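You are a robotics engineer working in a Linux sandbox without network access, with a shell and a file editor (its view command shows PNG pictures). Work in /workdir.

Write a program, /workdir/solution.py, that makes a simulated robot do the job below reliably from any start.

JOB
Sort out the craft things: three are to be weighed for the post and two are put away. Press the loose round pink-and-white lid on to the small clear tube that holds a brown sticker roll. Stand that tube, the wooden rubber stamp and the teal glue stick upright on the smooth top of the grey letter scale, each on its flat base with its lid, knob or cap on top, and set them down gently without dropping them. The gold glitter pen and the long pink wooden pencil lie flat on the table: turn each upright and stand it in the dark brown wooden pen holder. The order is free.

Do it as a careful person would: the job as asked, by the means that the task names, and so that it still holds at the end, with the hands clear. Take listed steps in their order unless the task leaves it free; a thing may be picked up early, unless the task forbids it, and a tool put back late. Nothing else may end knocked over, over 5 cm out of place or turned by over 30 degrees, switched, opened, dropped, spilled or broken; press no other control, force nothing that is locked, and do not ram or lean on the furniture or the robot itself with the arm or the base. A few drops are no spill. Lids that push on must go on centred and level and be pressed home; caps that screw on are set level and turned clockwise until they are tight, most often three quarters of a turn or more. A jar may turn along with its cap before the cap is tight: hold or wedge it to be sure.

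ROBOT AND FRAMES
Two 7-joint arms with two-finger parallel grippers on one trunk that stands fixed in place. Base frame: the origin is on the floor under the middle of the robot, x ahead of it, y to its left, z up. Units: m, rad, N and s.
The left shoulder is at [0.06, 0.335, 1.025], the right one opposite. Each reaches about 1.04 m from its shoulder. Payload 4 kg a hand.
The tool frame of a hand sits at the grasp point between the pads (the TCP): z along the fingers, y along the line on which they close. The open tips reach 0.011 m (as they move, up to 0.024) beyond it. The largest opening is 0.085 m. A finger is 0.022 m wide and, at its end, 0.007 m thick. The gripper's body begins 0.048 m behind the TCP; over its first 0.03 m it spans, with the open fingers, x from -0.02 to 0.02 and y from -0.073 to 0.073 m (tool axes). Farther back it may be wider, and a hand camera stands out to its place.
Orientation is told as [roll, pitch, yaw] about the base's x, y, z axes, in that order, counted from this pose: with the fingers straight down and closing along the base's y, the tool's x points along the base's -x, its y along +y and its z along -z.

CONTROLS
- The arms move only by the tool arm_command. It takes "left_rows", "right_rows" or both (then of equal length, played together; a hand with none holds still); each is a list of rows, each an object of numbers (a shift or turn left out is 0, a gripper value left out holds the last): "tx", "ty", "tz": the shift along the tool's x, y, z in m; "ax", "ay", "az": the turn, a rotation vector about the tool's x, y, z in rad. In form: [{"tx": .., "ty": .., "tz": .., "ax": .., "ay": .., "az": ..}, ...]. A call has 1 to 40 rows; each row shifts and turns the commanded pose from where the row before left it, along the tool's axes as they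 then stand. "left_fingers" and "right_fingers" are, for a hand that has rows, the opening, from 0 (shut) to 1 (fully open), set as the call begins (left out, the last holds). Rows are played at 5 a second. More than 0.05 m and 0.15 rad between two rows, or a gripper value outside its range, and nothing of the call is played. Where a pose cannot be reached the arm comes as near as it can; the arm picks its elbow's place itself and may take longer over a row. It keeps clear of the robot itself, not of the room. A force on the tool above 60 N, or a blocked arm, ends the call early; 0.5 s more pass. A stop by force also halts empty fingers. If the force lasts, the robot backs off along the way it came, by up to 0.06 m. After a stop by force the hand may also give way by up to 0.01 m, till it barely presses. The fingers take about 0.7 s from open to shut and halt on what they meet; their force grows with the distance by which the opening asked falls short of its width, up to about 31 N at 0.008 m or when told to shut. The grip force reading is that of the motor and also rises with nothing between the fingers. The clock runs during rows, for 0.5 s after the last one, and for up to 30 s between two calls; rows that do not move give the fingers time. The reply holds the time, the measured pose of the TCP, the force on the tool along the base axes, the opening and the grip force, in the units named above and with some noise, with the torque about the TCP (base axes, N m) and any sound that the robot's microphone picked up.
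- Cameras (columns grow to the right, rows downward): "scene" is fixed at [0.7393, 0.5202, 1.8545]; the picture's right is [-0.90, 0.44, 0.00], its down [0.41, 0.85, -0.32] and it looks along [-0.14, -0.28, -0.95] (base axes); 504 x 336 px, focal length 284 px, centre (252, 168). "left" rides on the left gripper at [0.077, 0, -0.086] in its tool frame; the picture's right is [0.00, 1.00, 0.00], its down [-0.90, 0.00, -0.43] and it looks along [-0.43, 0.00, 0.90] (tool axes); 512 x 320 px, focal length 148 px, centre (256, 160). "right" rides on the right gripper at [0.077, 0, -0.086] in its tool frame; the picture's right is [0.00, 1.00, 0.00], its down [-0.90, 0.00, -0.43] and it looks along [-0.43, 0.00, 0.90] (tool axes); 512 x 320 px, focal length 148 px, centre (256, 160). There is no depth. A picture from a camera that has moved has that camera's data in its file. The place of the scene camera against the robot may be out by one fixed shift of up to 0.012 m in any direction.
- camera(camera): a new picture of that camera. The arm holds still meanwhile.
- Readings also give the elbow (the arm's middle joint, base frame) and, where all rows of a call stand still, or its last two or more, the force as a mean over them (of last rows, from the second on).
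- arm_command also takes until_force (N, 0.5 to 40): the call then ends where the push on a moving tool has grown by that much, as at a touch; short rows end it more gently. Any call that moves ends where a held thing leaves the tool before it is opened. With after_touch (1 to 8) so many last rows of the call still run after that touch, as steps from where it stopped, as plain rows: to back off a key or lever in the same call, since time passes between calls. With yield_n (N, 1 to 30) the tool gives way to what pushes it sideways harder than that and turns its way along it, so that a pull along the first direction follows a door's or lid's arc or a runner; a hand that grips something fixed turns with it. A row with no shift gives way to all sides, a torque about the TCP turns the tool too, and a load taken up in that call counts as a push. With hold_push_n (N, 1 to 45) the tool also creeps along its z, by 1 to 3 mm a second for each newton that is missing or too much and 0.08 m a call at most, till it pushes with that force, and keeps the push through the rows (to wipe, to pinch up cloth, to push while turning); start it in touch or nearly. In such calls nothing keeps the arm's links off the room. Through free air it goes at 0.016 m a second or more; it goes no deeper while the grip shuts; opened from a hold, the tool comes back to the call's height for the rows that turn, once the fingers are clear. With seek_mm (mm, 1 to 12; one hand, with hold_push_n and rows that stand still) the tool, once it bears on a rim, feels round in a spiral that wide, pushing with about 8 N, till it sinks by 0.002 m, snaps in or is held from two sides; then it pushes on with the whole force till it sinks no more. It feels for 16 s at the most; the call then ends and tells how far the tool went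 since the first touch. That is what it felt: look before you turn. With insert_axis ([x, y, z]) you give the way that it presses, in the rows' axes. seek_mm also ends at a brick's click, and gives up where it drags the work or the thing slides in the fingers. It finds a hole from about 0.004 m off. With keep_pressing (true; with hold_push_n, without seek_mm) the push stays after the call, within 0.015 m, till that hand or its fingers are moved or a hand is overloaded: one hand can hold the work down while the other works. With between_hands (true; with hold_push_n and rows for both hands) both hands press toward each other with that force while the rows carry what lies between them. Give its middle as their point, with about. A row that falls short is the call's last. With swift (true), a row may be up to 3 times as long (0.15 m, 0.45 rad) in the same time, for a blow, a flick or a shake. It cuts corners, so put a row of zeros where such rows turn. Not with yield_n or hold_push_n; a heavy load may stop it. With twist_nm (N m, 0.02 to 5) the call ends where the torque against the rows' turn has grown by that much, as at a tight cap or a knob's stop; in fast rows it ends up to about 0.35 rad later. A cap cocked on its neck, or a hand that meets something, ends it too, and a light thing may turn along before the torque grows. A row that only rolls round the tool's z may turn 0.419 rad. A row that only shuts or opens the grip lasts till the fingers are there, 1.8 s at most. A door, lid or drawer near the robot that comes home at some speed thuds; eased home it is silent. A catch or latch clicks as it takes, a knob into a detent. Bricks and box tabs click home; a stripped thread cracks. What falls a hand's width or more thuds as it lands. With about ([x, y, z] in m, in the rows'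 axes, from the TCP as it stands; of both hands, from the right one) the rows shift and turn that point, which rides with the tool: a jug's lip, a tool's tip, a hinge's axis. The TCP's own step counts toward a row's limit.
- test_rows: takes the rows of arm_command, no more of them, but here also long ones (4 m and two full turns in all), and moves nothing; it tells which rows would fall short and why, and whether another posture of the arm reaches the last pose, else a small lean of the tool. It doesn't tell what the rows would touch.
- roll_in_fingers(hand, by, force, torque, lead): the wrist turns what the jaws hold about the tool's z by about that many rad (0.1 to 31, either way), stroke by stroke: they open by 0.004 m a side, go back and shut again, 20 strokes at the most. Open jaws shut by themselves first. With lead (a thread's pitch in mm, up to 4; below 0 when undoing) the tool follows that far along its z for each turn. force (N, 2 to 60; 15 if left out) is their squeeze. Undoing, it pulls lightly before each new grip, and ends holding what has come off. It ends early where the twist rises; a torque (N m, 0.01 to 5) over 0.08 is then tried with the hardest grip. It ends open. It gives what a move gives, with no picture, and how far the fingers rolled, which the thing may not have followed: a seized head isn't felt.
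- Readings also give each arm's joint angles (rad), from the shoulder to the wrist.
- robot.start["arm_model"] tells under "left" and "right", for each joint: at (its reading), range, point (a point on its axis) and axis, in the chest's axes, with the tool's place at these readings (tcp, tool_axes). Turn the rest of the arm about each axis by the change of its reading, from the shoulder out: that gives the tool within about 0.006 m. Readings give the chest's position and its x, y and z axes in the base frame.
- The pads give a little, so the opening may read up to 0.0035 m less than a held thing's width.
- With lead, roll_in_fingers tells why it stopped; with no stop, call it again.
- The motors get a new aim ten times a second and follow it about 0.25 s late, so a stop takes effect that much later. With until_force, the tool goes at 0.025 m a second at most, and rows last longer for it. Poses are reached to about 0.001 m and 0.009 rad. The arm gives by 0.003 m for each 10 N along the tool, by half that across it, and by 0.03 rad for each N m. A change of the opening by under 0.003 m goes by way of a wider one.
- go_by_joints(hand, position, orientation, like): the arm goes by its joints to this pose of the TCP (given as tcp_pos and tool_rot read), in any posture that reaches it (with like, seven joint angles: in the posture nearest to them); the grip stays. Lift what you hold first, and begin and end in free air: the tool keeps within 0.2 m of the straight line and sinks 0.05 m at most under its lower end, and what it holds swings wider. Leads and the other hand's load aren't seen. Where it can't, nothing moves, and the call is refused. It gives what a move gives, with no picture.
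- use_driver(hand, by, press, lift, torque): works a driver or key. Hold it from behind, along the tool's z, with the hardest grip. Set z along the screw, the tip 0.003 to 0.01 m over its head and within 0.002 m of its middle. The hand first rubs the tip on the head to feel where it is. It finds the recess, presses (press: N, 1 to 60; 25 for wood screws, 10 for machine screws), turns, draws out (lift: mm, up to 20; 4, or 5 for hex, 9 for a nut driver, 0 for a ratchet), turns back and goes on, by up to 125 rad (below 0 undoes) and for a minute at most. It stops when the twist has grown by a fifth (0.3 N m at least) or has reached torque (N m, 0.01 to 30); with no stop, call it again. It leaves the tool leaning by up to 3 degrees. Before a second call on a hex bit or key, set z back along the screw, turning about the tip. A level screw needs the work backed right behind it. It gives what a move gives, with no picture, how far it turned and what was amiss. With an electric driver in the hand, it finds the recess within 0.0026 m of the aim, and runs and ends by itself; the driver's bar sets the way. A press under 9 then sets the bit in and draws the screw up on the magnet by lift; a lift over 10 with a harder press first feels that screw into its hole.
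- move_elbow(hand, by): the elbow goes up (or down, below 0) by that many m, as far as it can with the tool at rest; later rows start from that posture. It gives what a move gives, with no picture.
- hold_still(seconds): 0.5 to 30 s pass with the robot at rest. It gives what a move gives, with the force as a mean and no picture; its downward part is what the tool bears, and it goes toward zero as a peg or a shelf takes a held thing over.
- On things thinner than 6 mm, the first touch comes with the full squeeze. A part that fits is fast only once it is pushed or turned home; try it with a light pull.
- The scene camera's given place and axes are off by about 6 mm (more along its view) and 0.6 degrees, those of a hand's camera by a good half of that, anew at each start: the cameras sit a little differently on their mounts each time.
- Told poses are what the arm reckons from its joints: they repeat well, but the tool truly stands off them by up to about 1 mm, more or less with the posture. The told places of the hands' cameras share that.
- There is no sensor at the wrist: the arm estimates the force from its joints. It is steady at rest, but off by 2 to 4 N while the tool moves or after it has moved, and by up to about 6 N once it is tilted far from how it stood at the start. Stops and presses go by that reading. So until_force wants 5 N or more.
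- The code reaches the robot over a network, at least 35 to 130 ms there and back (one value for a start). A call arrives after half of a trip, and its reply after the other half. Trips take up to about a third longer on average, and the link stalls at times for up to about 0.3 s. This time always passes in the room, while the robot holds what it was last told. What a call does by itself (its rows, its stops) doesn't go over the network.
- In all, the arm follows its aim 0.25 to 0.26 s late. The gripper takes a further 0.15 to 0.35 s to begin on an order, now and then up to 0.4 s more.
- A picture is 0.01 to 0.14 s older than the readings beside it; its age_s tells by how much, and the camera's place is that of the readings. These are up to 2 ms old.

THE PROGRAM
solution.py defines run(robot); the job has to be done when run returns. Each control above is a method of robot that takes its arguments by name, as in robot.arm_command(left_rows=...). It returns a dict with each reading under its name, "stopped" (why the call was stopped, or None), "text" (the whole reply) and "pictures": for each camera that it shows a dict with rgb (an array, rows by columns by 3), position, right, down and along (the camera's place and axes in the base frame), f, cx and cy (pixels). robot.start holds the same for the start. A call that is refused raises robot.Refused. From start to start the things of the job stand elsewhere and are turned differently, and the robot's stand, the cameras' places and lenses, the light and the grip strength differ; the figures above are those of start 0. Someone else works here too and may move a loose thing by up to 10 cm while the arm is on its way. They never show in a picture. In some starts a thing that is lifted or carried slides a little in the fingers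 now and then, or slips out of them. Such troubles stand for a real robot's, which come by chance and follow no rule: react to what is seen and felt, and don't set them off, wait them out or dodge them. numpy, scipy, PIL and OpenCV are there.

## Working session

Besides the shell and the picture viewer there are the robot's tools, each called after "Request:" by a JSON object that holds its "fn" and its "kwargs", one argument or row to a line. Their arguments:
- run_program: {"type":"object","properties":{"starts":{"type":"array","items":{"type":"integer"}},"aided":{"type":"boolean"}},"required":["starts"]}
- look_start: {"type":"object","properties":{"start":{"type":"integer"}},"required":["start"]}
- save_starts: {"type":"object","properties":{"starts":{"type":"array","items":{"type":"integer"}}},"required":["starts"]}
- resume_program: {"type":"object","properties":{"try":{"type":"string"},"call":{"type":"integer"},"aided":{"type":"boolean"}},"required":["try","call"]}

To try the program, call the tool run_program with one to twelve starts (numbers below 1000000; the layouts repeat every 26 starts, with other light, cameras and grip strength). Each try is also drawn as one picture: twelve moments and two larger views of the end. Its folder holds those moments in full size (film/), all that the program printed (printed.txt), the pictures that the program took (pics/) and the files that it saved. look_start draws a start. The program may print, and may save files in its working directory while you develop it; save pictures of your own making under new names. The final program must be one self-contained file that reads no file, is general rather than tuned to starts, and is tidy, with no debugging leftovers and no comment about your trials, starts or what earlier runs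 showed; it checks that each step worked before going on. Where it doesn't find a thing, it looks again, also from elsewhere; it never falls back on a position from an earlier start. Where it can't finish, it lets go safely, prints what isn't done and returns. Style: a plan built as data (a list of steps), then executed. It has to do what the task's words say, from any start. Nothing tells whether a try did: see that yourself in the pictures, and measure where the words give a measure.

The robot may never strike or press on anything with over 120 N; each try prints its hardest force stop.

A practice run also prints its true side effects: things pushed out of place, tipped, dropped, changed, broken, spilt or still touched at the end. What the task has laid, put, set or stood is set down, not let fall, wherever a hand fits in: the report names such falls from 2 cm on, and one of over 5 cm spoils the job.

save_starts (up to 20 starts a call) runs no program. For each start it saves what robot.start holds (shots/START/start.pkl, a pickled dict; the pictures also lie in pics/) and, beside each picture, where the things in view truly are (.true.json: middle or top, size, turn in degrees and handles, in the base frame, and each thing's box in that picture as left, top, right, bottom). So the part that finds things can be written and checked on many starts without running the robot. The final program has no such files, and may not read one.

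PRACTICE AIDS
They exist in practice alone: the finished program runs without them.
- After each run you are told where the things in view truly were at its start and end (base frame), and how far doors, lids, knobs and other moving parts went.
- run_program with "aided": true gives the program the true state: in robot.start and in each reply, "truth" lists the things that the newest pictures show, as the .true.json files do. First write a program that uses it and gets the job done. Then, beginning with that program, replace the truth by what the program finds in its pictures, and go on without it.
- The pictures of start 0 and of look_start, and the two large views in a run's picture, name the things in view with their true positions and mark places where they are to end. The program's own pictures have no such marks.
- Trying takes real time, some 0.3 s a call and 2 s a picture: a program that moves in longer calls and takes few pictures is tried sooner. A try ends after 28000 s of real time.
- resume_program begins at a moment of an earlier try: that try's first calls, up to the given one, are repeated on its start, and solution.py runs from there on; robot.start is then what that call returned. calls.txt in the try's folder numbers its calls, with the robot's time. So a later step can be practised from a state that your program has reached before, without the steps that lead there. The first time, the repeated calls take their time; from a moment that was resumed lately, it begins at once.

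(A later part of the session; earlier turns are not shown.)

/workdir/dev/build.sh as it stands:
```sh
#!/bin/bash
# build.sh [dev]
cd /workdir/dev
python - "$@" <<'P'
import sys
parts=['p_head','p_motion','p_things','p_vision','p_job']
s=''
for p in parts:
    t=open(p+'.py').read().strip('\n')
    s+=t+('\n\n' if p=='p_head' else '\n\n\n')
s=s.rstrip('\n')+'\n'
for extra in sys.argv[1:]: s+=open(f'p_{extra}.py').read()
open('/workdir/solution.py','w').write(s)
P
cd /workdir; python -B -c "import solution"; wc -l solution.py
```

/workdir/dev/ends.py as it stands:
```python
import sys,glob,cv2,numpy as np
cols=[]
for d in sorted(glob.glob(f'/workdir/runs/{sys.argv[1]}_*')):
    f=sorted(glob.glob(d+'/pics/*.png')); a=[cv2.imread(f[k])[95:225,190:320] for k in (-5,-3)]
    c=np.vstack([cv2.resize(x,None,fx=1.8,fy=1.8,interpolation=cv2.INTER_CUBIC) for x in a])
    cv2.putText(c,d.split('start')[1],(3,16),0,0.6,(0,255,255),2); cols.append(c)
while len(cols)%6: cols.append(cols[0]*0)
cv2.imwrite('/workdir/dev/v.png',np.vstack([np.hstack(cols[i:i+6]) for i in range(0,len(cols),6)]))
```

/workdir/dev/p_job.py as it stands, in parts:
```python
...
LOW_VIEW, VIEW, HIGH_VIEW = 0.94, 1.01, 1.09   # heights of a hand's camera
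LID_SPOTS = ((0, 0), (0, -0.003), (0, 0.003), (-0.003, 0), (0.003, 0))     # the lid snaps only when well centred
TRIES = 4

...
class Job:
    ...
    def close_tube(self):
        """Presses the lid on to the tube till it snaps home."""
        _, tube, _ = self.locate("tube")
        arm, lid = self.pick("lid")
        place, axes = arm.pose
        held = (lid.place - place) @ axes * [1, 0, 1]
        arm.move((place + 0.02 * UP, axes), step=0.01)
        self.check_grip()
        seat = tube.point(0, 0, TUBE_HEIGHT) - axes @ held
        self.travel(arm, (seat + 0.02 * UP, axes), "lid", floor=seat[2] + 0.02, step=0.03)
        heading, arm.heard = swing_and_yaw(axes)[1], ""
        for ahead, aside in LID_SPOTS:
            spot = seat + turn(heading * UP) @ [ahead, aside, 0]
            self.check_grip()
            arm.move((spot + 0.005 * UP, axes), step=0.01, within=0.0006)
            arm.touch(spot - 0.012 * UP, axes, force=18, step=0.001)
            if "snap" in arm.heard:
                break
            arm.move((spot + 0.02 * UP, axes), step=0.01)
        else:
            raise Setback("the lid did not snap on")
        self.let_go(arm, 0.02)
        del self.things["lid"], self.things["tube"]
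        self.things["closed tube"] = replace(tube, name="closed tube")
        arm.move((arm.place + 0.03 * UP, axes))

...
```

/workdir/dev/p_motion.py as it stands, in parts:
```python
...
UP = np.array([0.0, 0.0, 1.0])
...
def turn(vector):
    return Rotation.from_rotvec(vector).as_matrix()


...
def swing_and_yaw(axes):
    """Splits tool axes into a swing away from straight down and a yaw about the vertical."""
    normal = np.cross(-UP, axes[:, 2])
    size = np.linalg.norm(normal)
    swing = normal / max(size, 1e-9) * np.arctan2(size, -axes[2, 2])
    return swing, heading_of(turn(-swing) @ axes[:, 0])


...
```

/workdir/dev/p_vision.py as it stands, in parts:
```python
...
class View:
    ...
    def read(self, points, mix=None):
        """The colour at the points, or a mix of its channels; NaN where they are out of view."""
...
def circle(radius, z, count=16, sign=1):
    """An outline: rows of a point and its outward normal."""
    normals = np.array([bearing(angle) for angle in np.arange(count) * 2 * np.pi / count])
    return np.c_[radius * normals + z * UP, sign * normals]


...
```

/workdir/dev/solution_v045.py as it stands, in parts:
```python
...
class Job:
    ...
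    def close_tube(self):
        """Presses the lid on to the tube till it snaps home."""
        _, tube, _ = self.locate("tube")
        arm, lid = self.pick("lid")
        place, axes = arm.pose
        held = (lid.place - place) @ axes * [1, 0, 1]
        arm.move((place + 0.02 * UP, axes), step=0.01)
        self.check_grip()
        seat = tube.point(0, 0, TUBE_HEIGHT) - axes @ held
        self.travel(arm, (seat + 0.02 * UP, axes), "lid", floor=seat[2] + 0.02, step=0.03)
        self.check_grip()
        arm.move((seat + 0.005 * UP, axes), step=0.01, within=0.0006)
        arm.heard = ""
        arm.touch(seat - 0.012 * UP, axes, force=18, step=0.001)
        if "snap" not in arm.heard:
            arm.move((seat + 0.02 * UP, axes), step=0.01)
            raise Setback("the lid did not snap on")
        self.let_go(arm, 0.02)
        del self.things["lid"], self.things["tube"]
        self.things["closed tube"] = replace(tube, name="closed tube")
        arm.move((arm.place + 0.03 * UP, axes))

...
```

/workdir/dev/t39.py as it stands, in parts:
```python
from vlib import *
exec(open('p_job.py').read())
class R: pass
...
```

Request:
{"fn": "run_program", "kwargs": {
  "starts": [16,3,5,8],
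  "aided": true
}}

```text
start 16: the program ran to its end; ended at 239 s after 143 calls; force stops 0; side effects: none; picture: runs/049_start16/film.png
truly, at the start (base frame, m): sticker tube middle [0.65, -0.07, 0.776], turned -90.0 degrees; rubber stamp middle [0.793, 0.41, 0.789], turned -57.0 degrees; letter scale pan top [0.698, 0.1, 0.768], turned -90.0 degrees; glue stick middle [0.625, 0.506, 0.798], turned 6.0 degrees; glitter pen middle [0.561, -0.376, 0.756], turned -62.0 degrees; pen holder top [0.73, -0.2, 0.753], turned -90.0 degrees; pencil middle [0.792, 0.584, 0.754], turned -72.0 degrees; letter scale tare button middle [0.594, 0.045, 0.769], slid to -0.0 (shut 0.0, open 0.002); letter scale middle [0.68, 0.1, 0.759], turned -90.0 degrees
truly, at the end (base frame, m): rubber stamp middle [0.793, 0.41, 0.789], turned -57.0 degrees; letter scale pan top [0.698, 0.1, 0.768], turned -90.0 degrees; glue stick middle [0.625, 0.506, 0.798], turned 6.0 degrees; glitter pen middle [0.561, -0.376, 0.756], turned -62.0 degrees; pen holder top [0.73, -0.2, 0.753], turned -90.0 degrees; pencil middle [0.792, 0.584, 0.754], turned -72.0 degrees; pen button middle [0.526, -0.311, 0.755], slid to -0.0 (shut 0.0, open 0.004)
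truly, parts that move: letter scale tare button slides from 0 (shut) to 2 (open) mm: -0 at the start, -0 to -0 on the way, -0 at the end; stapler arm turns from 0 (shut) to 9 (open) degrees: -0 at the start, -0 to -0 on the way, -0 at the end; pen button slides from 0 (shut) to 4 (open) mm: -0 at the start, -0 to -0 on the way, -0 at the end

start 3: the program ran to its end; ended at 161 s after 96 calls; force stops 0; side effects: none; picture: runs/049_start3/film.png
truly, at the start (base frame, m): sticker tube middle [0.6, -0.12, 0.776], turned -90.0 degrees; rubber stamp middle [0.715, 0.336, 0.789], turned -61.0 degrees; letter scale pan top [0.648, 0.05, 0.768], turned -90.0 degrees; glue stick middle [0.494, 0.29, 0.798], turned -28.0 degrees; glitter pen middle [0.49, -0.185, 0.756], turned 77.0 degrees; pen holder top [0.68, -0.25, 0.753], turned -90.0 degrees; pencil middle [0.558, 0.502, 0.754], turned -180.0 degrees; letter scale middle [0.63, 0.05, 0.759], turned -90.0 degrees; letter scale tare button middle [0.544, -0.005, 0.769], slid to -0.0 (shut 0.0, open 0.002); sticker roll middle [0.6, -0.12, 0.776], turned -90.0 degrees; book charm pen middle [0.688, -0.26, 0.828], turned -160.0 degrees; gel pen middle [0.69, -0.283, 0.824], turned 170.0 degrees; pen holder middle [0.68, -0.25, 0.789], turned -90.0 degrees; sticker tube lid middle [0.7, -0.12, 0.753], turned -90.0 degrees
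truly, at the end (base frame, m): sticker tube middle [0.647, 0.007, 0.794], turned -81.0 degrees; rubber stamp middle [0.715, 0.336, 0.789], turned -61.0 degrees; letter scale pan top [0.648, 0.05, 0.768], turned -90.0 degrees; glue stick middle [0.494, 0.29, 0.798], turned -28.0 degrees; glitter pen middle [0.49, -0.185, 0.756], turned 77.0 degrees; pen holder top [0.68, -0.25, 0.753], turned -90.0 degrees; pencil middle [0.558, 0.502, 0.754], turned -180.0 degrees; gel pen middle [0.69, -0.283, 0.824], turned 170.0 degrees
truly, parts that move: letter scale tare button slides from 0 (shut) to 2 (open) mm: -0 at the start, -0 to -0 on the way, -0 at the end; stapler arm turns from 0 (shut) to 9 (open) degrees: -0 at the start, -0 to -0 on the way, -0 at the end

start 5: the program ran to its end; ended at 170 s after 109 calls; force stops 0; side effects: none; picture: runs/049_start5/film.png
truly, at the start (base frame, m): sticker tube middle [0.6, -0.17, 0.776], turned -90.0 degrees; rubber stamp middle [0.525, 0.264, 0.789], turned 44.0 degrees; letter scale pan top [0.648, 0.0, 0.768], turned -90.0 degrees; glue stick middle [0.611, 0.232, 0.798], turned -67.0 degrees; glitter pen middle [0.521, -0.424, 0.756], turned -124.0 degrees; pen holder top [0.68, -0.3, 0.753], turned -90.0 degrees; pencil middle [0.623, 0.455, 0.754], turned 173.0 degrees; sticker roll middle [0.6, -0.17, 0.776], turned -90.0 degrees; letter scale tare button middle [0.544, -0.055, 0.769], slid to -0.0 (shut 0.0, open 0.002); book charm pen middle [0.688, -0.309, 0.828], turned -160.0 degrees; gel pen middle [0.69, -0.333, 0.824], turned 170.0 degrees; pen holder middle [0.68, -0.3, 0.789], turned -90.0 degrees; sticker tube lid middle [0.7, -0.17, 0.753], turned -90.0 degrees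; letter scale middle [0.63, 0.0, 0.759], turned -90.0 degrees; wrapped craft mat middle [0.831, -0.189, 0.751], turned -91.0 degrees; bear sticky note pack middle [0.826, -0.28, 0.752], turned -90.0 degrees
truly, at the end (base frame, m): sticker tube middle [0.648, -0.042, 0.794], turned -79.0 degrees; rubber stamp middle [0.525, 0.264, 0.789], turned 44.0 degrees; letter scale pan top [0.648, 0.0, 0.768], turned -90.0 degrees; glue stick middle [0.611, 0.232, 0.798], turned -67.0 degrees; glitter pen middle [0.521, -0.424, 0.756], turned -124.0 degrees; pen holder top [0.68, -0.3, 0.753], turned -90.0 degrees; pencil middle [0.623, 0.455, 0.754], turned 173.0 degrees; gel pen middle [0.69, -0.333, 0.824], turned 170.0 degrees; book charm pen middle [0.688, -0.309, 0.828], turned -160.0 degrees
truly, parts that move: letter scale tare button slides from 0 (shut) to 2 (open) mm: -0 at the start, -0 to -0 on the way, -0 at the end; stapler arm turns from 0 (shut) to 9 (open) degrees: -0 at the start, -0 to -0 on the way, -0 at the end; pen button slides from 0 (shut) to 4 (open) mm: -0 at the start, -0 to -0 on the way, -0 at the end

start 8: the program ran to its end; ended at 239 s after 161 calls; force stops 0; side effects: none; picture: runs/049_start8/film.png
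truly, at the start (base frame, m): sticker tube middle [0.65, -0.17, 0.776], turned -90.0 degrees; rubber stamp middle [0.553, 0.148, 0.789], turned -13.0 degrees; letter scale pan top [0.698, 0.0, 0.768], turned -90.0 degrees; glue stick middle [0.625, 0.241, 0.798], turned -95.0 degrees; glitter pen middle [0.599, -0.334, 0.756], turned -142.0 degrees; pen holder top [0.73, -0.3, 0.753], turned -90.0 degrees; pencil middle [0.718, 0.519, 0.754], turned -123.0 degrees; sticker roll middle [0.65, -0.17, 0.776], turned -90.0 degrees; letter scale tare button middle [0.594, -0.055, 0.769], slid to -0.0 (shut 0.0, open 0.002); book charm pen middle [0.738, -0.309, 0.828], turned -160.0 degrees; gel pen middle [0.74, -0.333, 0.824], turned 170.0 degrees; letter scale middle [0.68, 0.0, 0.759], turned -90.0 degrees; pen holder middle [0.73, -0.3, 0.789], turned -90.0 degrees; sticker tube lid middle [0.75, -0.17, 0.753], turned -90.0 degrees
truly, at the end (base frame, m): rubber stamp middle [0.553, 0.148, 0.789], turned -13.0 degrees; letter scale pan top [0.698, 0.0, 0.768], turned -90.0 degrees; glue stick middle [0.625, 0.241, 0.798], turned -95.0 degrees; glitter pen middle [0.599, -0.334, 0.756], turned -142.0 degrees; pen holder top [0.73, -0.3, 0.753], turned -90.0 degrees; pencil middle [0.718, 0.519, 0.754], turned -123.0 degrees
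truly, parts that move: letter scale tare button slides from 0 (shut) to 2 (open) mm: -0 at the start, -0 to -0 on the way, -0 at the end; pen button slides from 0 (shut) to 4 (open) mm: -0 at the start, -0 to -0 on the way, -0 at the end; stapler arm turns from 0 (shut) to 9 (open) degrees: -0 at the start, -0 to -0 on the way, -0 at the end; badge press plunger slides from 0 (shut) to 46 (open) mm: -0 at the start, -0 to -0 on the way, -0 at the end; print key slides from 0 (shut) to 2 (open) mm: -0 at the start, -0 to -0 on the way, -0 at the end; printer power key slides from 0 (shut) to 2 (open) mm: -0 at the start, -0 to -0 on the way, -0 at the end
```

```bash
cd /workdir; dev/build.sh; for d in runs/049_*; do echo == $d; grep -E "MISPLACED|lid press |lid pressed|HEARD|snap on|done|loc tube" $d/out.txt | sed 's/gap.*tilt/tilt/' | cut -c1-120; done
```

```text
1076 solution.py
== runs/049_start16
  68.2 #12 loc tube right [-0.7  1.3] 0
  90.8 #17 loc tube right [-0.9  1.5] 0
  90.8 #17 MISPLACED [1.  3.9 0. ]
 112.1 #23 SLID lid press tilt 0 off tube [ 1.  6. 29.]
 121.2 #25 SLID lid press tilt 0 off tube [ 3.  4. 29.]
 128.8 #27 SLID lid press tilt 0 off tube [ 1. 10. 29.]
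 139.0 #29 SLID lid press tilt 0 off tube [ 0.  5. 29.]
 147.7 #31 SLID lid press tilt 0 off tube [ 7.  9. 29.]
press the lid on to the tube: the lid did not snap on
 154.4 #32 held lid pressed tilt 1 off tube [101.   2. -22.]
 160.6 #33 loc tube right [-1.4  1.4] 0
 180.7 #38 HEARD ['heard: snap'] ('touch<close_tube', None)
 180.7 #39 SLID lid press tilt 1 off tube [ 0.  0. 29.]
 180.7 #40 held lid pressed tilt 1 off tube [ 0.  0. 29.]
The job is done.
== runs/049_start3
  64.5 #12 loc tube right [ 1.8 -0.9] 0
  84.3 #17 loc tube right [ 1.8 -0.9] 0
  84.3 #17 MISPLACED [ 1.1 -3.8  0. ]
 101.9 #23 SLID lid press tilt 0 off tube [ 2. -5. 29.]
 108.3 #25 SLID lid press tilt 0 off tube [ 2. -9. 29.]
 115.3 #26 HEARD ['heard: snap'] ('touch<close_tube', None)
 115.3 #27 SLID lid press tilt 1 off tube [ 0.  0. 29.]
 115.3 #28 held lid pressed tilt 1 off tube [ 0.  0. 29.]
The job is done.
== runs/049_start5
  67.4 #12 loc tube right [-1.7 -1.5] 0
  87.4 #17 loc tube right [-1.4 -1.7] 0
  87.4 #17 MISPLACED [-3.8 -1.4  0. ]
 106.1 #23 SLID lid press tilt 0 off tube [-2. -2. 29.]
 115.1 #25 SLID lid press tilt 1 off tube [-1. -3. 29.]
 122.9 #27 SLID lid press tilt 1 off tube [-3.  2. 29.]
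 129.6 #29 SLID lid press tilt 1 off tube [-6. -2. 29.]
 136.1 #30 HEARD ['heard: snap'] ('touch<close_tube', None)
 136.1 #31 SLID lid press tilt 1 off tube [ 1.  0. 30.]
 136.1 #32 held lid pressed tilt 1 off tube [ 1.  0. 30.]
The job is done.
== runs/049_start8
  71.2 #12 loc tube right [ 1.7 -0.1] 0
 122.1 #29 loc tube right [1.5 0. ] 0
 122.1 #29 MISPLACED [4.  0.3 0. ]
 139.9 #35 SLID lid press tilt 1 off tube [ 6.  0. 29.]
 147.5 #37 SLID lid press tilt 0 off tube [ 3. -3. 29.]
 156.6 #39 SLID lid press tilt 0 off tube [ 5.  4. 29.]
 165.6 #41 SLID lid press tilt 0 off tube [ 3.  2. 29.]
 174.0 #43 SLID lid press tilt 0 off tube [11.  3. 29.]
press the lid on to the tube: the lid did not snap on
 180.9 #44 held lid pressed tilt 1 off tube [104.   2. -22.]
 186.8 #45 loc tube right [ 2.6 -0.3] 0
 205.7 #50 HEARD ['heard: snap'] ('touch<close_tube', None)
 205.7 #51 SLID lid press tilt 0 off tube [ 0.  0. 30.]
 205.7 #52 held lid pressed tilt 0 off tube [ 0.  0. 30.]
The job is done.
```

```bash
cd /workdir/dev; python - <<'P'
s=open('p_job.py').read()
s=s.replace('''        heading, arm.heard = swing_and_yaw(axes)[1], ""
        for ahead, aside in LID_SPOTS:
            spot = seat + turn(heading * UP) @ [ahead, aside, 0]
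''','''        arm.heard = ""
        for spot in (seat, *(seat + circle(0.0028, 0, 6)[:, :3])):      # it snaps only when well centred
''')
s=s.replace('''LID_SPOTS = ((0, 0), (0, -0.003), (0, 0.003), (-0.003, 0), (0.003, 0))     # the lid snaps only when well centred
''','')
open('p_job.py','w').write(s)
P
./build.sh; head -24 ../runs/049_start8/out.txt | cut -c1-150; export OMP_NUM_THREADS=1; python - <<'P'
import pickle,glob
for f in sorted(glob.glob('/workdir/runs/049_start8/shot0[0-2]*.pkl'))[9:]:
    d=pickle.load(open(f,'rb')); print(f[-7:-4],d['cam'],d['tag'],d['name'],[round(x,3) for x in d['pic']['position']])
P
```

```text
1074 solution.py
  12.0 #1 sketch ['lid']
  30.5 #2 loc scale left [ 1.1 -2.1] -0.2
  42.7 #5 shift left [-1.5  0.7 -2.1]
  50.6 #6 loc scale right [0.1 1.6] -0.2
  61.0 #9 shift right [ 1.8 -1.5 -2.7]
  65.7 #10 loc holder right [ 1.5 -0.2] 0.0
  65.7 #10 warm 1 [('cha', [8, -9, 39], 74, -160.0)]
  68.4 #11 loc glitter pen right [0.3 1.1] -0.3
  71.2 #12 loc tube right [ 1.7 -0.1] 0
  77.6 #13 loc stamp left [ 0.9 -0.6] -0.2
  80.5 #15 loc glue stick left [ 1.2 -1.1] 0
  83.6 #16 loc pencil left [ 0.8 -0.8] -0.4
 119.8 #28 loc lid right [ 1.5 -0.1] 0
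 122.1 #29 loc tube right [1.5 0. ] 0
 122.1 #29 MISPLACED [4.  0.3 0. ]
 123.8 #30 loc lid right [ 1.6 -0.2] 0
 130.6 #32 held lid gripped gap 0.0341 [-1.7 -0.7 21.1] [0.75, -0.17, 0.754] tilt 0 off tube [100.   0. -22.]
 131.9 #33 held lid check gap 0.0341 [-2.  -0.1 21.7] [0.75, -0.17, 0.773] tilt 0 off tube [100.   0.  -3.]
 133.8 #34 held lid check gap 0.0341 [-2.3 -0.1 21. ] [0.653, -0.171, 0.827] tilt 0 off tube [ 3. -1. 51.]
 139.9 #34 PRESS None [0.6557, -0.1694, 0.8261] [-1.8, 0.2, 12.3] [0.02, 0.02, 0.23]
 139.9 #35 SLID lid press gap 0.0341 [ 0.7  0.1 27.6] [0.657, -0.169, 0.805] tilt 1 off tube [ 6.  0. 29.]
 142.2 #36 held lid check gap 0.0341 [-2.  -0.9 21.7] [0.653, -0.169, 0.826] tilt 0 off tube [ 1.  1. 50.]
 147.5 #36 PRESS None [0.6558, -0.1726, 0.8263] [-1.2, -0.7, 14.1] [0.15, 0.37, -0.05]
 147.5 #37 SLID lid press gap 0.0341 [-1.1 -0.5 27.4] [0.656, -0.172, 0.805] tilt 0 off tube [ 3. -3. 29.]
009 right locate holder [np.float64(0.741), np.float64(-0.31), np.float64(1.008)]
010 right locate glitter pen [np.float64(0.617), np.float64(-0.339), np.float64(1.01)]
011 right locate tube [np.float64(0.661), np.float64(-0.18), np.float64(1.009)]
012 left locate stamp [np.float64(0.565), np.float64(0.14), np.float64(1.01)]
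013 left locate glue stick [np.float64(0.646), np.float64(0.227), np.float64(1.01)]
014 left locate glue stick [np.float64(0.618), np.float64(0.24), np.float64(1.011)]
015 left locate pencil [np.float64(0.731), np.float64(0.511), np.float64(1.01)]
016 left locate lid [np.float64(0.789), np.float64(0.755), np.float64(1.009)]
017 left locate lid [np.float64(0.772), np.float64(0.741), np.float64(1.09)]
018 scene leads<locate lid [np.float64(0.93), np.float64(-0.018), np.float64(1.804)]
019 left locate lid [np.float64(0.788), np.float64(0.755), np.float64(1.01)]
020 left locate lid [np.float64(0.858), np.float64(0.641), np.float64(1.011)]
021 right locate lid [np.float64(0.576), np.float64(-0.547), np.float64(1.089)]
022 right locate lid [np.float64(0.755), np.float64(-0.547), np.float64(1.091)]
023 right locate lid [np.float64(0.576), np.float64(-0.369), np.float64(1.09)]
024 right locate lid [np.float64(0.753), np.float64(-0.37), np.float64(1.09)]
025 right locate lid [np.float64(0.576), np.float64(-0.191), np.float64(1.09)]
026 right locate lid [np.float64(0.754), np.float64(-0.191), np.float64(1.09)]
027 right locate lid [np.float64(0.746), np.float64(-0.17), np.float64(1.009)]
028 right locate<close_tube tube [np.float64(0.648), np.float64(-0.172), np.float64(1.008)]
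029 right locate<pick lid [np.float64(0.746), np.float64(-0.171), np.float64(1.009)]
```

```bash
cd /workdir; awk 'length>120{print FILENAME": "FNR}' solution.py; grep -n -i -E "DEV|truth|pickle|open\(|PROXY" solution.py; cp solution.py dev/solution_v050.py; diff dev/solution_v045.py solution.py
```

```text
626a627,636
> def overruns(view, rod, toward):
>     """Whether a rod shows well beyond where its end on this side should be."""
>     length, width = RODS[rod.name]
>     way = bearing(rod.yaw) * np.sign(bearing(rod.yaw) @ toward)
>     line = rod.place + width / 2 * UP + (length / 2 + np.arange(0.005, 0.028, 0.001))[:, None] * way
>     across = (width / 2 + 0.004) * np.cross(UP, way)
>     rise = view.read(line, RED) - view.read(np.stack([line - across, line + across]), RED).max(0)
>     return np.mean(rise > 0.25) > 0.7
> 
> 
857a868,870
>         if name in RODS and overruns(arm.look(), thing, axes[:, 0]):
>             arm.grip(opening)
>             raise Setback(f"the {name} is gripped too far from its end")
956,957d968
<         self.check_grip()
<         arm.move((seat + 0.005 * UP, axes), step=0.01, within=0.0006)
959,961c970,977
<         arm.touch(seat - 0.012 * UP, axes, force=18, step=0.001)
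<         if "snap" not in arm.heard:
<             arm.move((seat + 0.02 * UP, axes), step=0.01)
---
>         for spot in (seat, *(seat + circle(0.0028, 0, 6)[:, :3])):      # it snaps only when well centred
>             self.check_grip()
>             arm.move((spot + 0.005 * UP, axes), step=0.01, within=0.0006)
>             arm.touch(spot - 0.012 * UP, axes, force=18, step=0.001)
>             if "snap" in arm.heard:
>                 break
>             arm.move((spot + 0.02 * UP, axes), step=0.01)
>         else:
```

Request:
{"fn": "run_program", "kwargs": {
  "starts": [108,109,110,111,112,113,114,115,116,117,118,120]
}}

```text
start 108: the program ran to its end; ended at 344 s after 172 calls; force stops 0; side effects: none; picture: runs/050_start108/film.png
truly, at the start (base frame, m): sticker tube middle [0.65, -0.17, 0.776], turned -90.0 degrees; rubber stamp middle [0.732, 0.269, 0.789], turned -3.0 degrees; letter scale pan top [0.698, 0.0, 0.768], turned -90.0 degrees; glue stick middle [0.692, 0.213, 0.798], turned -28.0 degrees; glitter pen middle [0.663, -0.459, 0.756], turned -52.0 degrees; pen holder top [0.73, -0.3, 0.753], turned -90.0 degrees; pencil middle [0.771, 0.41, 0.754], turned 104.0 degrees; letter scale tare button middle [0.594, -0.055, 0.769], slid to -0.0 (shut 0.0, open 0.002); letter scale middle [0.68, 0.0, 0.759], turned -90.0 degrees; sticker roll middle [0.65, -0.17, 0.776], turned -90.0 degrees; book charm pen middle [0.738, -0.31, 0.828], turned -160.0 degrees; gel pen middle [0.74, -0.333, 0.824], turned 170.0 degrees; pen holder middle [0.73, -0.3, 0.789], turned -90.0 degrees; sticker tube lid middle [0.75, -0.17, 0.753], turned -90.0 degrees
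truly, at the end (base frame, m): sticker tube middle [0.699, -0.043, 0.794], turned -81.0 degrees; rubber stamp middle [0.726, 0.021, 0.807], turned -57.0 degrees; letter scale pan top [0.698, 0.0, 0.768], turned -90.0 degrees; glue stick middle [0.66, 0.028, 0.816], turned -44.0 degrees; glitter pen middle [0.738, -0.27, 0.821], turned -157.0 degrees; pen holder top [0.73, -0.3, 0.753], turned -90.0 degrees; pencil middle [0.748, -0.285, 0.847], turned 12.0 degrees
truly, parts that move: letter scale tare button slides from 0 (shut) to 2 (open) mm: -0 at the start, -0 to -0 on the way, -0 at the end; stapler arm turns from 0 (shut) to 9 (open) degrees: -0 at the start, -0 to -0 on the way, -0 at the end; pen button slides from 0 (shut) to 4 (open) mm: -0 at the start, -0 to -0 on the way, -0 at the end
The job is done.

start 109: the program ran to its end; ended at 319 s after 168 calls; force stops 0; side effects: none; picture: runs/050_start109/film.png
truly, at the start (base frame, m): sticker tube middle [0.6, -0.17, 0.776], turned -90.0 degrees; rubber stamp middle [0.525, 0.264, 0.789], turned 44.0 degrees; letter scale pan top [0.648, 0.0, 0.768], turned -90.0 degrees; glue stick middle [0.611, 0.232, 0.798], turned -67.0 degrees; glitter pen middle [0.521, -0.424, 0.756], turned -124.0 degrees; pen holder top [0.68, -0.3, 0.753], turned -90.0 degrees; pencil middle [0.623, 0.455, 0.754], turned 173.0 degrees; sticker roll middle [0.6, -0.17, 0.776], turned -90.0 degrees; book charm pen middle [0.688, -0.31, 0.828], turned -160.0 degrees; letter scale tare button middle [0.544, -0.055, 0.769], slid to -0.0 (shut 0.0, open 0.002); gel pen middle [0.69, -0.333, 0.824], turned 170.0 degrees; pen holder middle [0.68, -0.3, 0.789], turned -90.0 degrees; sticker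 tube lid middle [0.7, -0.17, 0.753], turned -90.0 degrees; letter scale middle [0.63, 0.0, 0.759], turned -90.0 degrees; wrapped craft mat middle [0.831, -0.189, 0.751], turned -91.0 degrees; bear sticky note pack middle [0.826, -0.28, 0.752], turned -90.0 degrees
truly, at the end (base frame, m): sticker tube middle [0.648, -0.04, 0.794], turned -81.0 degrees; rubber stamp middle [0.677, 0.024, 0.807], turned 26.0 degrees; letter scale pan top [0.648, 0.0, 0.768], turned -90.0 degrees; glue stick middle [0.611, 0.032, 0.816], turned -85.0 degrees; glitter pen middle [0.688, -0.27, 0.821], turned -159.0 degrees; pen holder top [0.68, -0.3, 0.753], turned -90.0 degrees; pencil middle [0.698, -0.284, 0.846], turned -170.0 degrees; gel pen middle [0.69, -0.333, 0.824], turned 170.0 degrees; book charm pen middle [0.688, -0.309, 0.828], turned -159.0 degrees
truly, parts that move: letter scale tare button slides from 0 (shut) to 2 (open) mm: -0 at the start, -0 to -0 on the way, -0 at the end; stapler arm turns from 0 (shut) to 9 (open) degrees: -0 at the start, -0 to -0 on the way, -0 at the end; pen button slides from 0 (shut) to 4 (open) mm: -0 at the start, -0 to -0 on the way, -0 at the end
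The job is done.

start 110: the program ran to its end; ended at 351 s after 176 calls; force stops 0; side effects: none; picture: runs/050_start110/film.png
truly, at the start (base frame, m): sticker tube middle [0.6, -0.07, 0.776], turned -90.0 degrees; rubber stamp middle [0.513, 0.284, 0.789], turned 60.0 degrees; letter scale pan top [0.648, 0.1, 0.768], turned -90.0 degrees; glue stick middle [0.661, 0.397, 0.798], turned -6.0 degrees; glitter pen middle [0.581, -0.366, 0.756], turned -76.0 degrees; pen holder top [0.68, -0.2, 0.753], turned -90.0 degrees; pencil middle [0.682, 0.61, 0.754], turned -104.0 degrees; sticker roll middle [0.6, -0.07, 0.776], turned -90.0 degrees; book charm pen middle [0.688, -0.209, 0.828], turned -160.0 degrees; gel pen middle [0.69, -0.233, 0.824], turned 170.0 degrees; letter scale middle [0.63, 0.1, 0.759], turned -90.0 degrees; pen holder middle [0.68, -0.2, 0.789], turned -90.0 degrees; letter scale tare button middle [0.544, 0.045, 0.769], slid to -0.0 (shut 0.0, open 0.002); sticker tube lid middle [0.7, -0.07, 0.753], turned -90.0 degrees
truly, at the end (base frame, m): sticker tube middle [0.648, 0.058, 0.794], turned -83.0 degrees; rubber stamp middle [0.676, 0.123, 0.807], turned 48.0 degrees; letter scale pan top [0.648, 0.1, 0.768], turned -90.0 degrees; glue stick middle [0.61, 0.13, 0.816], turned -32.0 degrees; glitter pen middle [0.687, -0.173, 0.821], turned -166.0 degrees; pen holder top [0.68, -0.2, 0.753], turned -90.0 degrees; pencil middle [0.698, -0.186, 0.846], turned -169.0 degrees
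truly, parts that move: letter scale tare button slides from 0 (shut) to 2 (open) mm: -0 at the start, -0 to -0 on the way, -0 at the end; stapler arm turns from 0 (shut) to 9 (open) degrees: -0 at the start, -0 to -0 on the way, -0 at the end; print key slides from 0 (shut) to 2 (open) mm: -0 at the start, -0 to -0 on the way, -0 at the end; pen button slides from 0 (shut) to 4 (open) mm: -0 at the start, -0 to -0 on the way, -0 at the end; label printer lid turns from 0 (shut) to 105 (open) degrees: -0 at the start, -0 to -0 on the way, -0 at the end
The job is done.

start 111: the program ran to its end; ended at 322 s after 165 calls; force stops 0; side effects: none; picture: runs/050_start111/film.png
truly, at the start (base frame, m): sticker tube middle [0.65, -0.12, 0.776], turned -90.0 degrees; rubber stamp middle [0.652, 0.229, 0.789], turned 170.0 degrees; letter scale pan top [0.698, 0.05, 0.768], turned -90.0 degrees; glue stick middle [0.571, 0.231, 0.798], turned -142.0 degrees; glitter pen middle [0.568, -0.237, 0.756], turned -137.0 degrees; pen holder top [0.73, -0.25, 0.753], turned -90.0 degrees; pencil middle [0.654, 0.439, 0.754], turned 34.0 degrees; letter scale middle [0.68, 0.05, 0.759], turned -90.0 degrees; letter scale tare button middle [0.594, -0.005, 0.769], slid to -0.0 (shut 0.0, open 0.002); sticker roll middle [0.65, -0.12, 0.776], turned -90.0 degrees; book charm pen middle [0.738, -0.259, 0.828], turned -160.0 degrees; gel pen middle [0.74, -0.283, 0.824], turned 170.0 degrees; pen holder middle [0.73, -0.25, 0.789], turned -90.0 degrees
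truly, at the end (base frame, m): sticker tube middle [0.698, 0.008, 0.794], turned -82.0 degrees; rubber stamp middle [0.729, 0.075, 0.807], turned 159.0 degrees; letter scale pan top [0.698, 0.05, 0.768], turned -90.0 degrees; glue stick middle [0.66, 0.08, 0.816], turned -154.0 degrees; glitter pen middle [0.737, -0.22, 0.82], turned -160.0 degrees; pen holder top [0.73, -0.25, 0.753], turned -90.0 degrees; pencil middle [0.748, -0.237, 0.846], turned 12.0 degrees
truly, parts that move: letter scale tare button slides from 0 (shut) to 2 (open) mm: -0 at the start, -0 to -0 on the way, -0 at the end; pen button slides from 0 (shut) to 4 (open) mm: -0 at the start, -0 to -0 on the way, -0 at the end
The job is done.

start 112: the program ran to its end; ended at 334 s after 168 calls; force stops 0; side effects: none; picture: runs/050_start112/film.png
truly, at the start (base frame, m): sticker tube middle [0.65, -0.17, 0.776], turned -90.0 degrees; rubber stamp middle [0.553, 0.148, 0.789], turned -13.0 degrees; letter scale pan top [0.698, 0.0, 0.768], turned -90.0 degrees; glue stick middle [0.625, 0.241, 0.798], turned -95.0 degrees; glitter pen middle [0.599, -0.334, 0.756], turned -142.0 degrees; pen holder top [0.73, -0.3, 0.753], turned -90.0 degrees; pencil middle [0.718, 0.519, 0.754], turned -123.0 degrees; sticker roll middle [0.65, -0.17, 0.776], turned -90.0 degrees; book charm pen middle [0.738, -0.31, 0.828], turned -160.0 degrees; gel pen middle [0.74, -0.333, 0.824], turned 170.0 degrees; pen holder middle [0.73, -0.3, 0.789], turned -90.0 degrees; sticker tube lid middle [0.75, -0.17, 0.753], turned -90.0 degrees; letter scale middle [0.68, 0.0, 0.759], turned -90.0 degrees
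truly, at the end (base frame, m): sticker tube middle [0.698, -0.04, 0.794], turned -81.0 degrees; rubber stamp middle [0.725, 0.021, 0.807], turned -18.0 degrees; letter scale pan top [0.698, 0.0, 0.768], turned -90.0 degrees; glue stick middle [0.661, 0.03, 0.816], turned -112.0 degrees; glitter pen middle [0.737, -0.271, 0.821], turned -163.0 degrees; pen holder top [0.73, -0.3, 0.753], turned -90.0 degrees; pencil middle [0.748, -0.284, 0.846], turned 12.0 degrees
truly, parts that move: letter scale tare button slides from 0 (shut) to 2 (open) mm: -0 at the start, -0 to -0 on the way, -0 at the end; pen button slides from 0 (shut) to 4 (open) mm: -0 at the start, -0 to -0 on the way, -0 at the end; stapler arm turns from 0 (shut) to 9 (open) degrees: -0 at the start, -0 to -0 on the way, -0 at the end; print key slides from 0 (shut) to 2 (open) mm: -0 at the start, -0 to -0 on the way, -0 at the end
The job is done.

start 113: the program ran to its end; ended at 333 s after 166 calls; force stops 0; side effects: none; picture: runs/050_start113/film.png
truly, at the start (base frame, m): sticker tube middle [0.6, -0.12, 0.776], turned -90.0 degrees; rubber stamp middle [0.639, 0.386, 0.789], turned 176.0 degrees; letter scale pan top [0.648, 0.05, 0.768], turned -90.0 degrees; glue stick middle [0.709, 0.179, 0.798], turned 165.0 degrees; glitter pen middle [0.555, -0.213, 0.756], turned -48.0 degrees; pen holder top [0.68, -0.25, 0.753], turned -90.0 degrees; pencil middle [0.58, 0.526, 0.754], turned 125.0 degrees; sticker roll middle [0.6, -0.12, 0.776], turned -90.0 degrees; letter scale tare button middle [0.544, -0.005, 0.769], slid to -0.0 (shut 0.0, open 0.002); book charm pen middle [0.688, -0.259, 0.828], turned -160.0 degrees; gel pen middle [0.69,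 -0.283, 0.824], turned 170.0 degrees; pen holder middle [0.68, -0.25, 0.789], turned -90.0 degrees; sticker tube lid middle [0.7, -0.12, 0.753], turned -90.0 degrees; letter scale middle [0.63, 0.05, 0.759], turned -90.0 degrees; wrapped craft mat middle [0.831, -0.139, 0.751], turned -91.0 degrees; bear sticky note pack middle [0.826, -0.23, 0.752], turned -90.0 degrees
truly, at the end (base frame, m): sticker tube middle [0.648, 0.009, 0.794], turned -81.0 degrees; rubber stamp middle [0.676, 0.072, 0.807], turned 148.0 degrees; letter scale pan top [0.648, 0.05, 0.768], turned -90.0 degrees; glue stick middle [0.609, 0.08, 0.816], turned 154.0 degrees; glitter pen middle [0.688, -0.222, 0.821], turned -163.0 degrees; pen holder top [0.68, -0.25, 0.753], turned -90.0 degrees; pencil middle [0.698, -0.234, 0.847], turned -168.0 degrees; gel pen middle [0.69, -0.283, 0.824], turned 169.0 degrees
truly, parts that move: letter scale tare button slides from 0 (shut) to 2 (open) mm: -0 at the start, -0 to -0 on the way, -0 at the end; stapler arm turns from 0 (shut) to 9 (open) degrees: -0 at the start, -0 to -0 on the way, -0 at the end; pen button slides from 0 (shut) to 4 (open) mm: -0 at the start, -0 to -0 on the way, -0 at the end
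The job is done.

start 114: the program ran to its end; ended at 364 s after 178 calls; force stops 0; side effects: none; picture: runs/050_start114/film.png
truly, at the start (base frame, m): sticker tube middle [0.65, -0.17, 0.776], turned -90.0 degrees; rubber stamp middle [0.691, 0.235, 0.789], turned 28.0 degrees; letter scale pan top [0.698, 0.0, 0.768], turned -90.0 degrees; glue stick middle [0.783, 0.287, 0.798], turned 172.0 degrees; glitter pen middle [0.603, -0.292, 0.756], turned 67.0 degrees; pen holder top [0.73, -0.3, 0.753], turned -90.0 degrees; pencil middle [0.72, 0.479, 0.754], turned -99.0 degrees; sticker roll middle [0.65, -0.17, 0.776], turned -90.0 degrees; letter scale tare button middle [0.594, -0.055, 0.769], slid to -0.0 (shut 0.0, open 0.002); book charm pen middle [0.738, -0.31, 0.828], turned -160.0 degrees; gel pen middle [0.74, -0.333, 0.824], turned 170.0 degrees; pen holder middle [0.73, -0.3, 0.789], turned -90.0 degrees; sticker tube lid middle [0.75, -0.17, 0.753], turned -90.0 degrees; letter scale middle [0.68, 0.0, 0.759], turned -90.0 degrees
truly, at the end (base frame, m): sticker tube middle [0.7, -0.043, 0.794], turned -81.0 degrees; rubber stamp middle [0.726, 0.021, 0.807], turned 12.0 degrees; letter scale pan top [0.698, 0.0, 0.768], turned -90.0 degrees; glue stick middle [0.66, 0.027, 0.816], turned 150.0 degrees; glitter pen middle [0.737, -0.274, 0.821], turned -166.0 degrees; pen holder top [0.73, -0.3, 0.753], turned -90.0 degrees; pencil middle [0.748, -0.287, 0.846], turned -168.0 degrees
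truly, parts that move: letter scale tare button slides from 0 (shut) to 2 (open) mm: -0 at the start, -0 to -0 on the way, -0 at the end; stapler arm turns from 0 (shut) to 9 (open) degrees: -0 at the start, -0 to -0 on the way, -0 at the end; pen button slides from 0 (shut) to 4 (open) mm: -0 at the start, -0 to -0 on the way, -0 at the end
stand the glitter pen in the holder: the glitter pen is no longer under the hand
The job is done.

start 115: the program ran to its end; ended at 332 s after 169 calls; force stops 0; side effects: none; picture: runs/050_start115/film.png
truly, at the start (base frame, m): sticker tube middle [0.6, -0.12, 0.776], turned -90.0 degrees; rubber stamp middle [0.74, 0.183, 0.789], turned -72.0 degrees; letter scale pan top [0.648, 0.05, 0.768], turned -90.0 degrees; glue stick middle [0.728, 0.324, 0.798], turned 39.0 degrees; glitter pen middle [0.582, -0.226, 0.756], turned -94.0 degrees; pen holder top [0.68, -0.25, 0.753], turned -90.0 degrees; pencil middle [0.642, 0.474, 0.754], turned 81.0 degrees; sticker roll middle [0.6, -0.12, 0.776], turned -90.0 degrees; book charm pen middle [0.688, -0.26, 0.828], turned -160.0 degrees; gel pen middle [0.69, -0.283, 0.824], turned 170.0 degrees; pen holder middle [0.68, -0.25, 0.789], turned -90.0 degrees; letter scale tare button middle [0.544, -0.005, 0.769], slid to -0.0 (shut 0.0, open 0.002); sticker tube lid middle [0.7, -0.12, 0.753], turned -90.0 degrees; letter scale middle [0.63, 0.05, 0.759], turned -90.0 degrees; bear sticky note pack middle [0.826, -0.23, 0.752], turned -90.0 degrees; wrapped craft mat middle [0.831, -0.139, 0.751], turned -91.0 degrees
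truly, at the end (base frame, m): sticker tube middle [0.647, 0.009, 0.794], turned -81.0 degrees; rubber stamp middle [0.676, 0.072, 0.807], turned -82.0 degrees; letter scale pan top [0.648, 0.05, 0.768], turned -90.0 degrees; glue stick middle [0.609, 0.08, 0.816], turned 15.0 degrees; glitter pen middle [0.688, -0.22, 0.821], turned -157.0 degrees; pen holder top [0.68, -0.25, 0.753], turned -90.0 degrees; pencil middle [0.698, -0.234, 0.846], turned 11.0 degrees; gel pen middle [0.69, -0.283, 0.824], turned 170.0 degrees
truly, parts that move: letter scale tare button slides from 0 (shut) to 2 (open) mm: -0 at the start, -0 to -0 on the way, -0 at the end; stapler arm turns from 0 (shut) to 9 (open) degrees: -0 at the start, -0 to -0 on the way, -0 at the end; pen button slides from 0 (shut) to 4 (open) mm: -0 at the start, -0 to -0 on the way, -0 at the end
The job is done.

start 116: the program ran to its end; ended at 376 s after 181 calls; force stops 0; side effects: none; picture: runs/050_start116/film.png
truly, at the start (base frame, m): sticker tube middle [0.65, -0.07, 0.776], turned -90.0 degrees; rubber stamp middle [0.759, 0.248, 0.789], turned 56.0 degrees; letter scale pan top [0.698, 0.1, 0.768], turned -90.0 degrees; glue stick middle [0.543, 0.38, 0.798], turned 19.0 degrees; glitter pen middle [0.781, -0.391, 0.756], turned 90.0 degrees; pen holder top [0.73, -0.2, 0.753], turned -90.0 degrees; pencil middle [0.663, 0.509, 0.754], turned -56.0 degrees; sticker roll middle [0.65, -0.07, 0.776], turned -90.0 degrees; letter scale tare button middle [0.594, 0.045, 0.769], slid to -0.0 (shut 0.0, open 0.002); book charm pen middle [0.738, -0.209, 0.828], turned -160.0 degrees; letter scale middle [0.68, 0.1, 0.759], turned -90.0 degrees; gel pen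 middle [0.74, -0.233, 0.824], turned 170.0 degrees; pen holder middle [0.73, -0.2, 0.789], turned -90.0 degrees; sticker tube lid middle [0.75, -0.07, 0.753], turned -90.0 degrees
truly, at the end (base frame, m): sticker tube middle [0.696, 0.059, 0.794], turned -83.0 degrees; rubber stamp middle [0.726, 0.121, 0.807], turned 46.0 degrees; letter scale pan top [0.698, 0.1, 0.768], turned -90.0 degrees; glue stick middle [0.661, 0.131, 0.816], turned -6.0 degrees; glitter pen middle [0.738, -0.173, 0.821], turned -165.0 degrees; pen holder top [0.73, -0.2, 0.753], turned -90.0 degrees; pencil middle [0.748, -0.184, 0.846], turned 11.0 degrees
truly, parts that move: letter scale tare button slides from 0 (shut) to 2 (open) mm: -0 at the start, -0 to -0 on the way, -0 at the end; pen button slides from 0 (shut) to 4 (open) mm: -0 at the start, -0 to -0 on the way, -0 at the end; stapler arm turns from 0 (shut) to 9 (open) degrees: -0 at the start, -0 to -0 on the way, -0 at the end
The job is done.

start 117: the program ran to its end; ended at 357 s after 175 calls; force stops 0; side effects: none; picture: runs/050_start117/film.png
truly, at the start (base frame, m): sticker tube middle [0.65, -0.07, 0.776], turned -90.0 degrees; rubber stamp middle [0.728, 0.407, 0.789], turned -57.0 degrees; letter scale pan top [0.698, 0.1, 0.768], turned -90.0 degrees; glue stick middle [0.696, 0.267, 0.798], turned -22.0 degrees; glitter pen middle [0.58, -0.287, 0.756], turned -131.0 degrees; pen holder top [0.73, -0.2, 0.753], turned -90.0 degrees; pencil middle [0.639, 0.614, 0.754], turned -172.0 degrees; book charm pen middle [0.738, -0.21, 0.828], turned -160.0 degrees; sticker roll middle [0.65, -0.07, 0.776], turned -90.0 degrees; gel pen middle [0.74, -0.233, 0.824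], turned 170.0 degrees; pen holder middle [0.73, -0.2, 0.789], turned -90.0 degrees; letter scale tare button middle [0.594, 0.045, 0.769], slid to -0.0 (shut 0.0, open 0.002); letter scale middle [0.68, 0.1, 0.759], turned -90.0 degrees; sticker tube lid middle [0.75, -0.07, 0.753], turned -90.0 degrees; bear sticky note pack middle [0.876, -0.18, 0.752], turned -90.0 degrees
truly, at the end (base frame, m): sticker tube middle [0.696, 0.058, 0.794], turned -83.0 degrees; rubber stamp middle [0.727, 0.122, 0.807], turned -81.0 degrees; letter scale pan top [0.698, 0.1, 0.768], turned -90.0 degrees; glue stick middle [0.66, 0.129, 0.816], turned -35.0 degrees; glitter pen middle [0.738, -0.172, 0.821], turned -161.0 degrees; pen holder top [0.73, -0.2, 0.753], turned -90.0 degrees; pencil middle [0.748, -0.187, 0.846], turned -170.0 degrees
truly, parts that move: letter scale tare button slides from 0 (shut) to 2 (open) mm: -0 at the start, -0 to -0 on the way, -0 at the end; stapler arm turns from 0 (shut) to 9 (open) degrees: -0 at the start, -0 to -0 on the way, -0 at the end; pen button slides from 0 (shut) to 4 (open) mm: -0 at the start, -0 to -0 on the way, -0 at the end
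The job is done.

start 118: the program ran to its end; ended at 339 s after 169 calls; force stops 0; side effects: none; picture: runs/050_start118/film.png
truly, at the start (base frame, m): sticker tube middle [0.65, -0.12, 0.776], turned -90.0 degrees; rubber stamp middle [0.784, 0.379, 0.789], turned -147.0 degrees; letter scale pan top [0.698, 0.05, 0.768], turned -90.0 degrees; glue stick middle [0.619, 0.173, 0.798], turned -158.0 degrees; glitter pen middle [0.692, -0.387, 0.756], turned 54.0 degrees; pen holder top [0.73, -0.25, 0.753], turned -90.0 degrees; pencil middle [0.573, 0.455, 0.754], turned -90.0 degrees; book charm pen middle [0.738, -0.26, 0.828], turned -160.0 degrees; gel pen middle [0.74, -0.283, 0.824], turned 170.0 degrees; sticker roll middle [0.65, -0.12, 0.776], turned -90.0 degrees; pen holder middle [0.73, -0.25, 0.789], turned -90.0 degrees; letter scale tare button middle [0.594, -0.005, 0.769], slid to -0.0 (shut 0.0, open 0.002); sticker tube lid middle [0.75, -0.12, 0.753], turned -90.0 degrees; letter scale middle [0.68, 0.05, 0.759], turned -90.0 degrees
truly, at the end (base frame, m): sticker tube middle [0.702, 0.008, 0.794], turned -82.0 degrees; rubber stamp middle [0.727, 0.074, 0.807], turned -171.0 degrees; letter scale pan top [0.698, 0.05, 0.768], turned -90.0 degrees; glue stick middle [0.66, 0.081, 0.816], turned -165.0 degrees; glitter pen middle [0.737, -0.221, 0.821], turned -166.0 degrees; pen holder top [0.73, -0.25, 0.753], turned -90.0 degrees; pencil middle [0.748, -0.233, 0.846], turned -170.0 degrees
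truly, parts that move: letter scale tare button slides from 0 (shut) to 2 (open) mm: -0 at the start, -0 to -0 on the way, -0 at the end; stapler arm turns from 0 (shut) to 9 (open) degrees: -0 at the start, -0 to -0 on the way, -0 at the end; pen button slides from 0 (shut) to 4 (open) mm: -0 at the start, -0 to -0 on the way, -0 at the end
The job is done.

start 120: the program ran to its end; ended at 358 s after 174 calls; force stops 0; side effects: none; picture: runs/050_start120/film.png
truly, at the start (base frame, m): sticker tube middle [0.65, -0.07, 0.776], turned -90.0 degrees; rubber stamp middle [0.793, 0.41, 0.789], turned -57.0 degrees; letter scale pan top [0.698, 0.1, 0.768], turned -90.0 degrees; glue stick middle [0.625, 0.506, 0.798], turned 6.0 degrees; glitter pen middle [0.561, -0.376, 0.756], turned -62.0 degrees; pen holder top [0.73, -0.2, 0.753], turned -90.0 degrees; pencil middle [0.792, 0.584, 0.754], turned -72.0 degrees; sticker roll middle [0.65, -0.07, 0.776], turned -90.0 degrees; book charm pen middle [0.738, -0.21, 0.828], turned -160.0 degrees; gel pen middle [0.74, -0.233, 0.824], turned 170.0 degrees; pen holder middle [0.73, -0.2, 0.789], turned -90.0 degrees; letter scale tare button middle [0.594, 0.045, 0.769], slid to -0.0 (shut 0.0, open 0.002); sticker tube lid middle [0.75, -0.07, 0.753], turned -90.0 degrees; letter scale middle [0.68, 0.1, 0.759], turned -90.0 degrees; bear sticky note pack middle [0.876, -0.18, 0.752], turned -90.0 degrees
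truly, at the end (base frame, m): sticker tube middle [0.699, 0.058, 0.794], turned -83.0 degrees; rubber stamp middle [0.726, 0.123, 0.807], turned -81.0 degrees; letter scale pan top [0.698, 0.1, 0.768], turned -90.0 degrees; glue stick middle [0.66, 0.129, 0.816], turned -29.0 degrees; glitter pen middle [0.737, -0.173, 0.821], turned -164.0 degrees; pen holder top [0.73, -0.2, 0.753], turned -90.0 degrees; pencil middle [0.748, -0.185, 0.846], turned -170.0 degrees
truly, parts that move: letter scale tare button slides from 0 (shut) to 2 (open) mm: -0 at the start, -0 to -0 on the way, -0 at the end; stapler arm turns from 0 (shut) to 9 (open) degrees: -0 at the start, -0 to -0 on the way, -0 at the end; pen button slides from 0 (shut) to 4 (open) mm: -0 at the start, -0 to -0 on the way, -0 at the end
The job is done.
```

```bash
cd /workdir; export OMP_NUM_THREADS=1; python dev/ends.py 050; cmp solution.py dev/solution_v050.py && cmp solution.py runs/050_start120/solution.py && echo final-file-matches
python - <<'P'
import glob,json,re,cv2,numpy as np
for d in sorted(glob.glob('runs/050_*')):
    calls=[l.split() for l in open(d+'/calls.txt') if l[0].isdigit()]
    cams=[int(c[0]) for c in calls if c[3]=='camera']
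    pics=[f for f in sorted(glob.glob(d+'/pics/*.json')) if '/000_' not in f]
    z=[json.load(open(f))['position'][2] for f in pics]
    k=next(i for i,h in enumerate(z) if h<0.92)
    t={int(c[0]):float(c[1]) for c in calls}
    print(d[-3:],'calls from lid pick to next picture',cams[k+1]-cams[k],'%.0f s'%(t[cams[k+1]]-t[cams[k]]))
pics=[f for f in sorted(glob.glob('runs/050_start114/pics/*.json')) if '/000_' not in f]
P=[(f[-14:-5],json.load(open(f))['position']) for f in pics]
i=next(i for i,(f,p) in enumerate(P) if 0.93<p[2]<0.97 and p[1]<-0.2)
print(P[i:i+7])
ims=[cv2.imread(f[:-4]+'png')[:,106:406] for f in pics[i:i+5]]
cv2.imwrite('dev/v2.png',np.hstack(ims))
P
```

```text
final-file-matches
108 calls from lid pick to next picture 15 21 s
109 calls from lid pick to next picture 14 20 s
110 calls from lid pick to next picture 16 27 s
111 calls from lid pick to next picture 14 26 s
112 calls from lid pick to next picture 15 22 s
113 calls from lid pick to next picture 14 20 s
114 calls from lid pick to next picture 13 20 s
115 calls from lid pick to next picture 16 28 s
116 calls from lid pick to next picture 17 29 s
117 calls from lid pick to next picture 16 28 s
118 calls from lid pick to next picture 16 27 s
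120 calls from lid pick to next picture 17 27 s
[('097_right', [0.5946, -0.2978, 0.9404]), ('100_right', [0.5569, -0.4052, 0.8876]), ('103_right', [0.7253, -0.3023, 1.0081]), ('106_right', [0.594, -0.2989, 0.9391]), ('108_right', [0.5567, -0.3426, 1.0093]), ('110_right', [0.5177, -0.4473, 0.8886]), ('115_right', [0.5189, -0.4484, 0.8593])]
```

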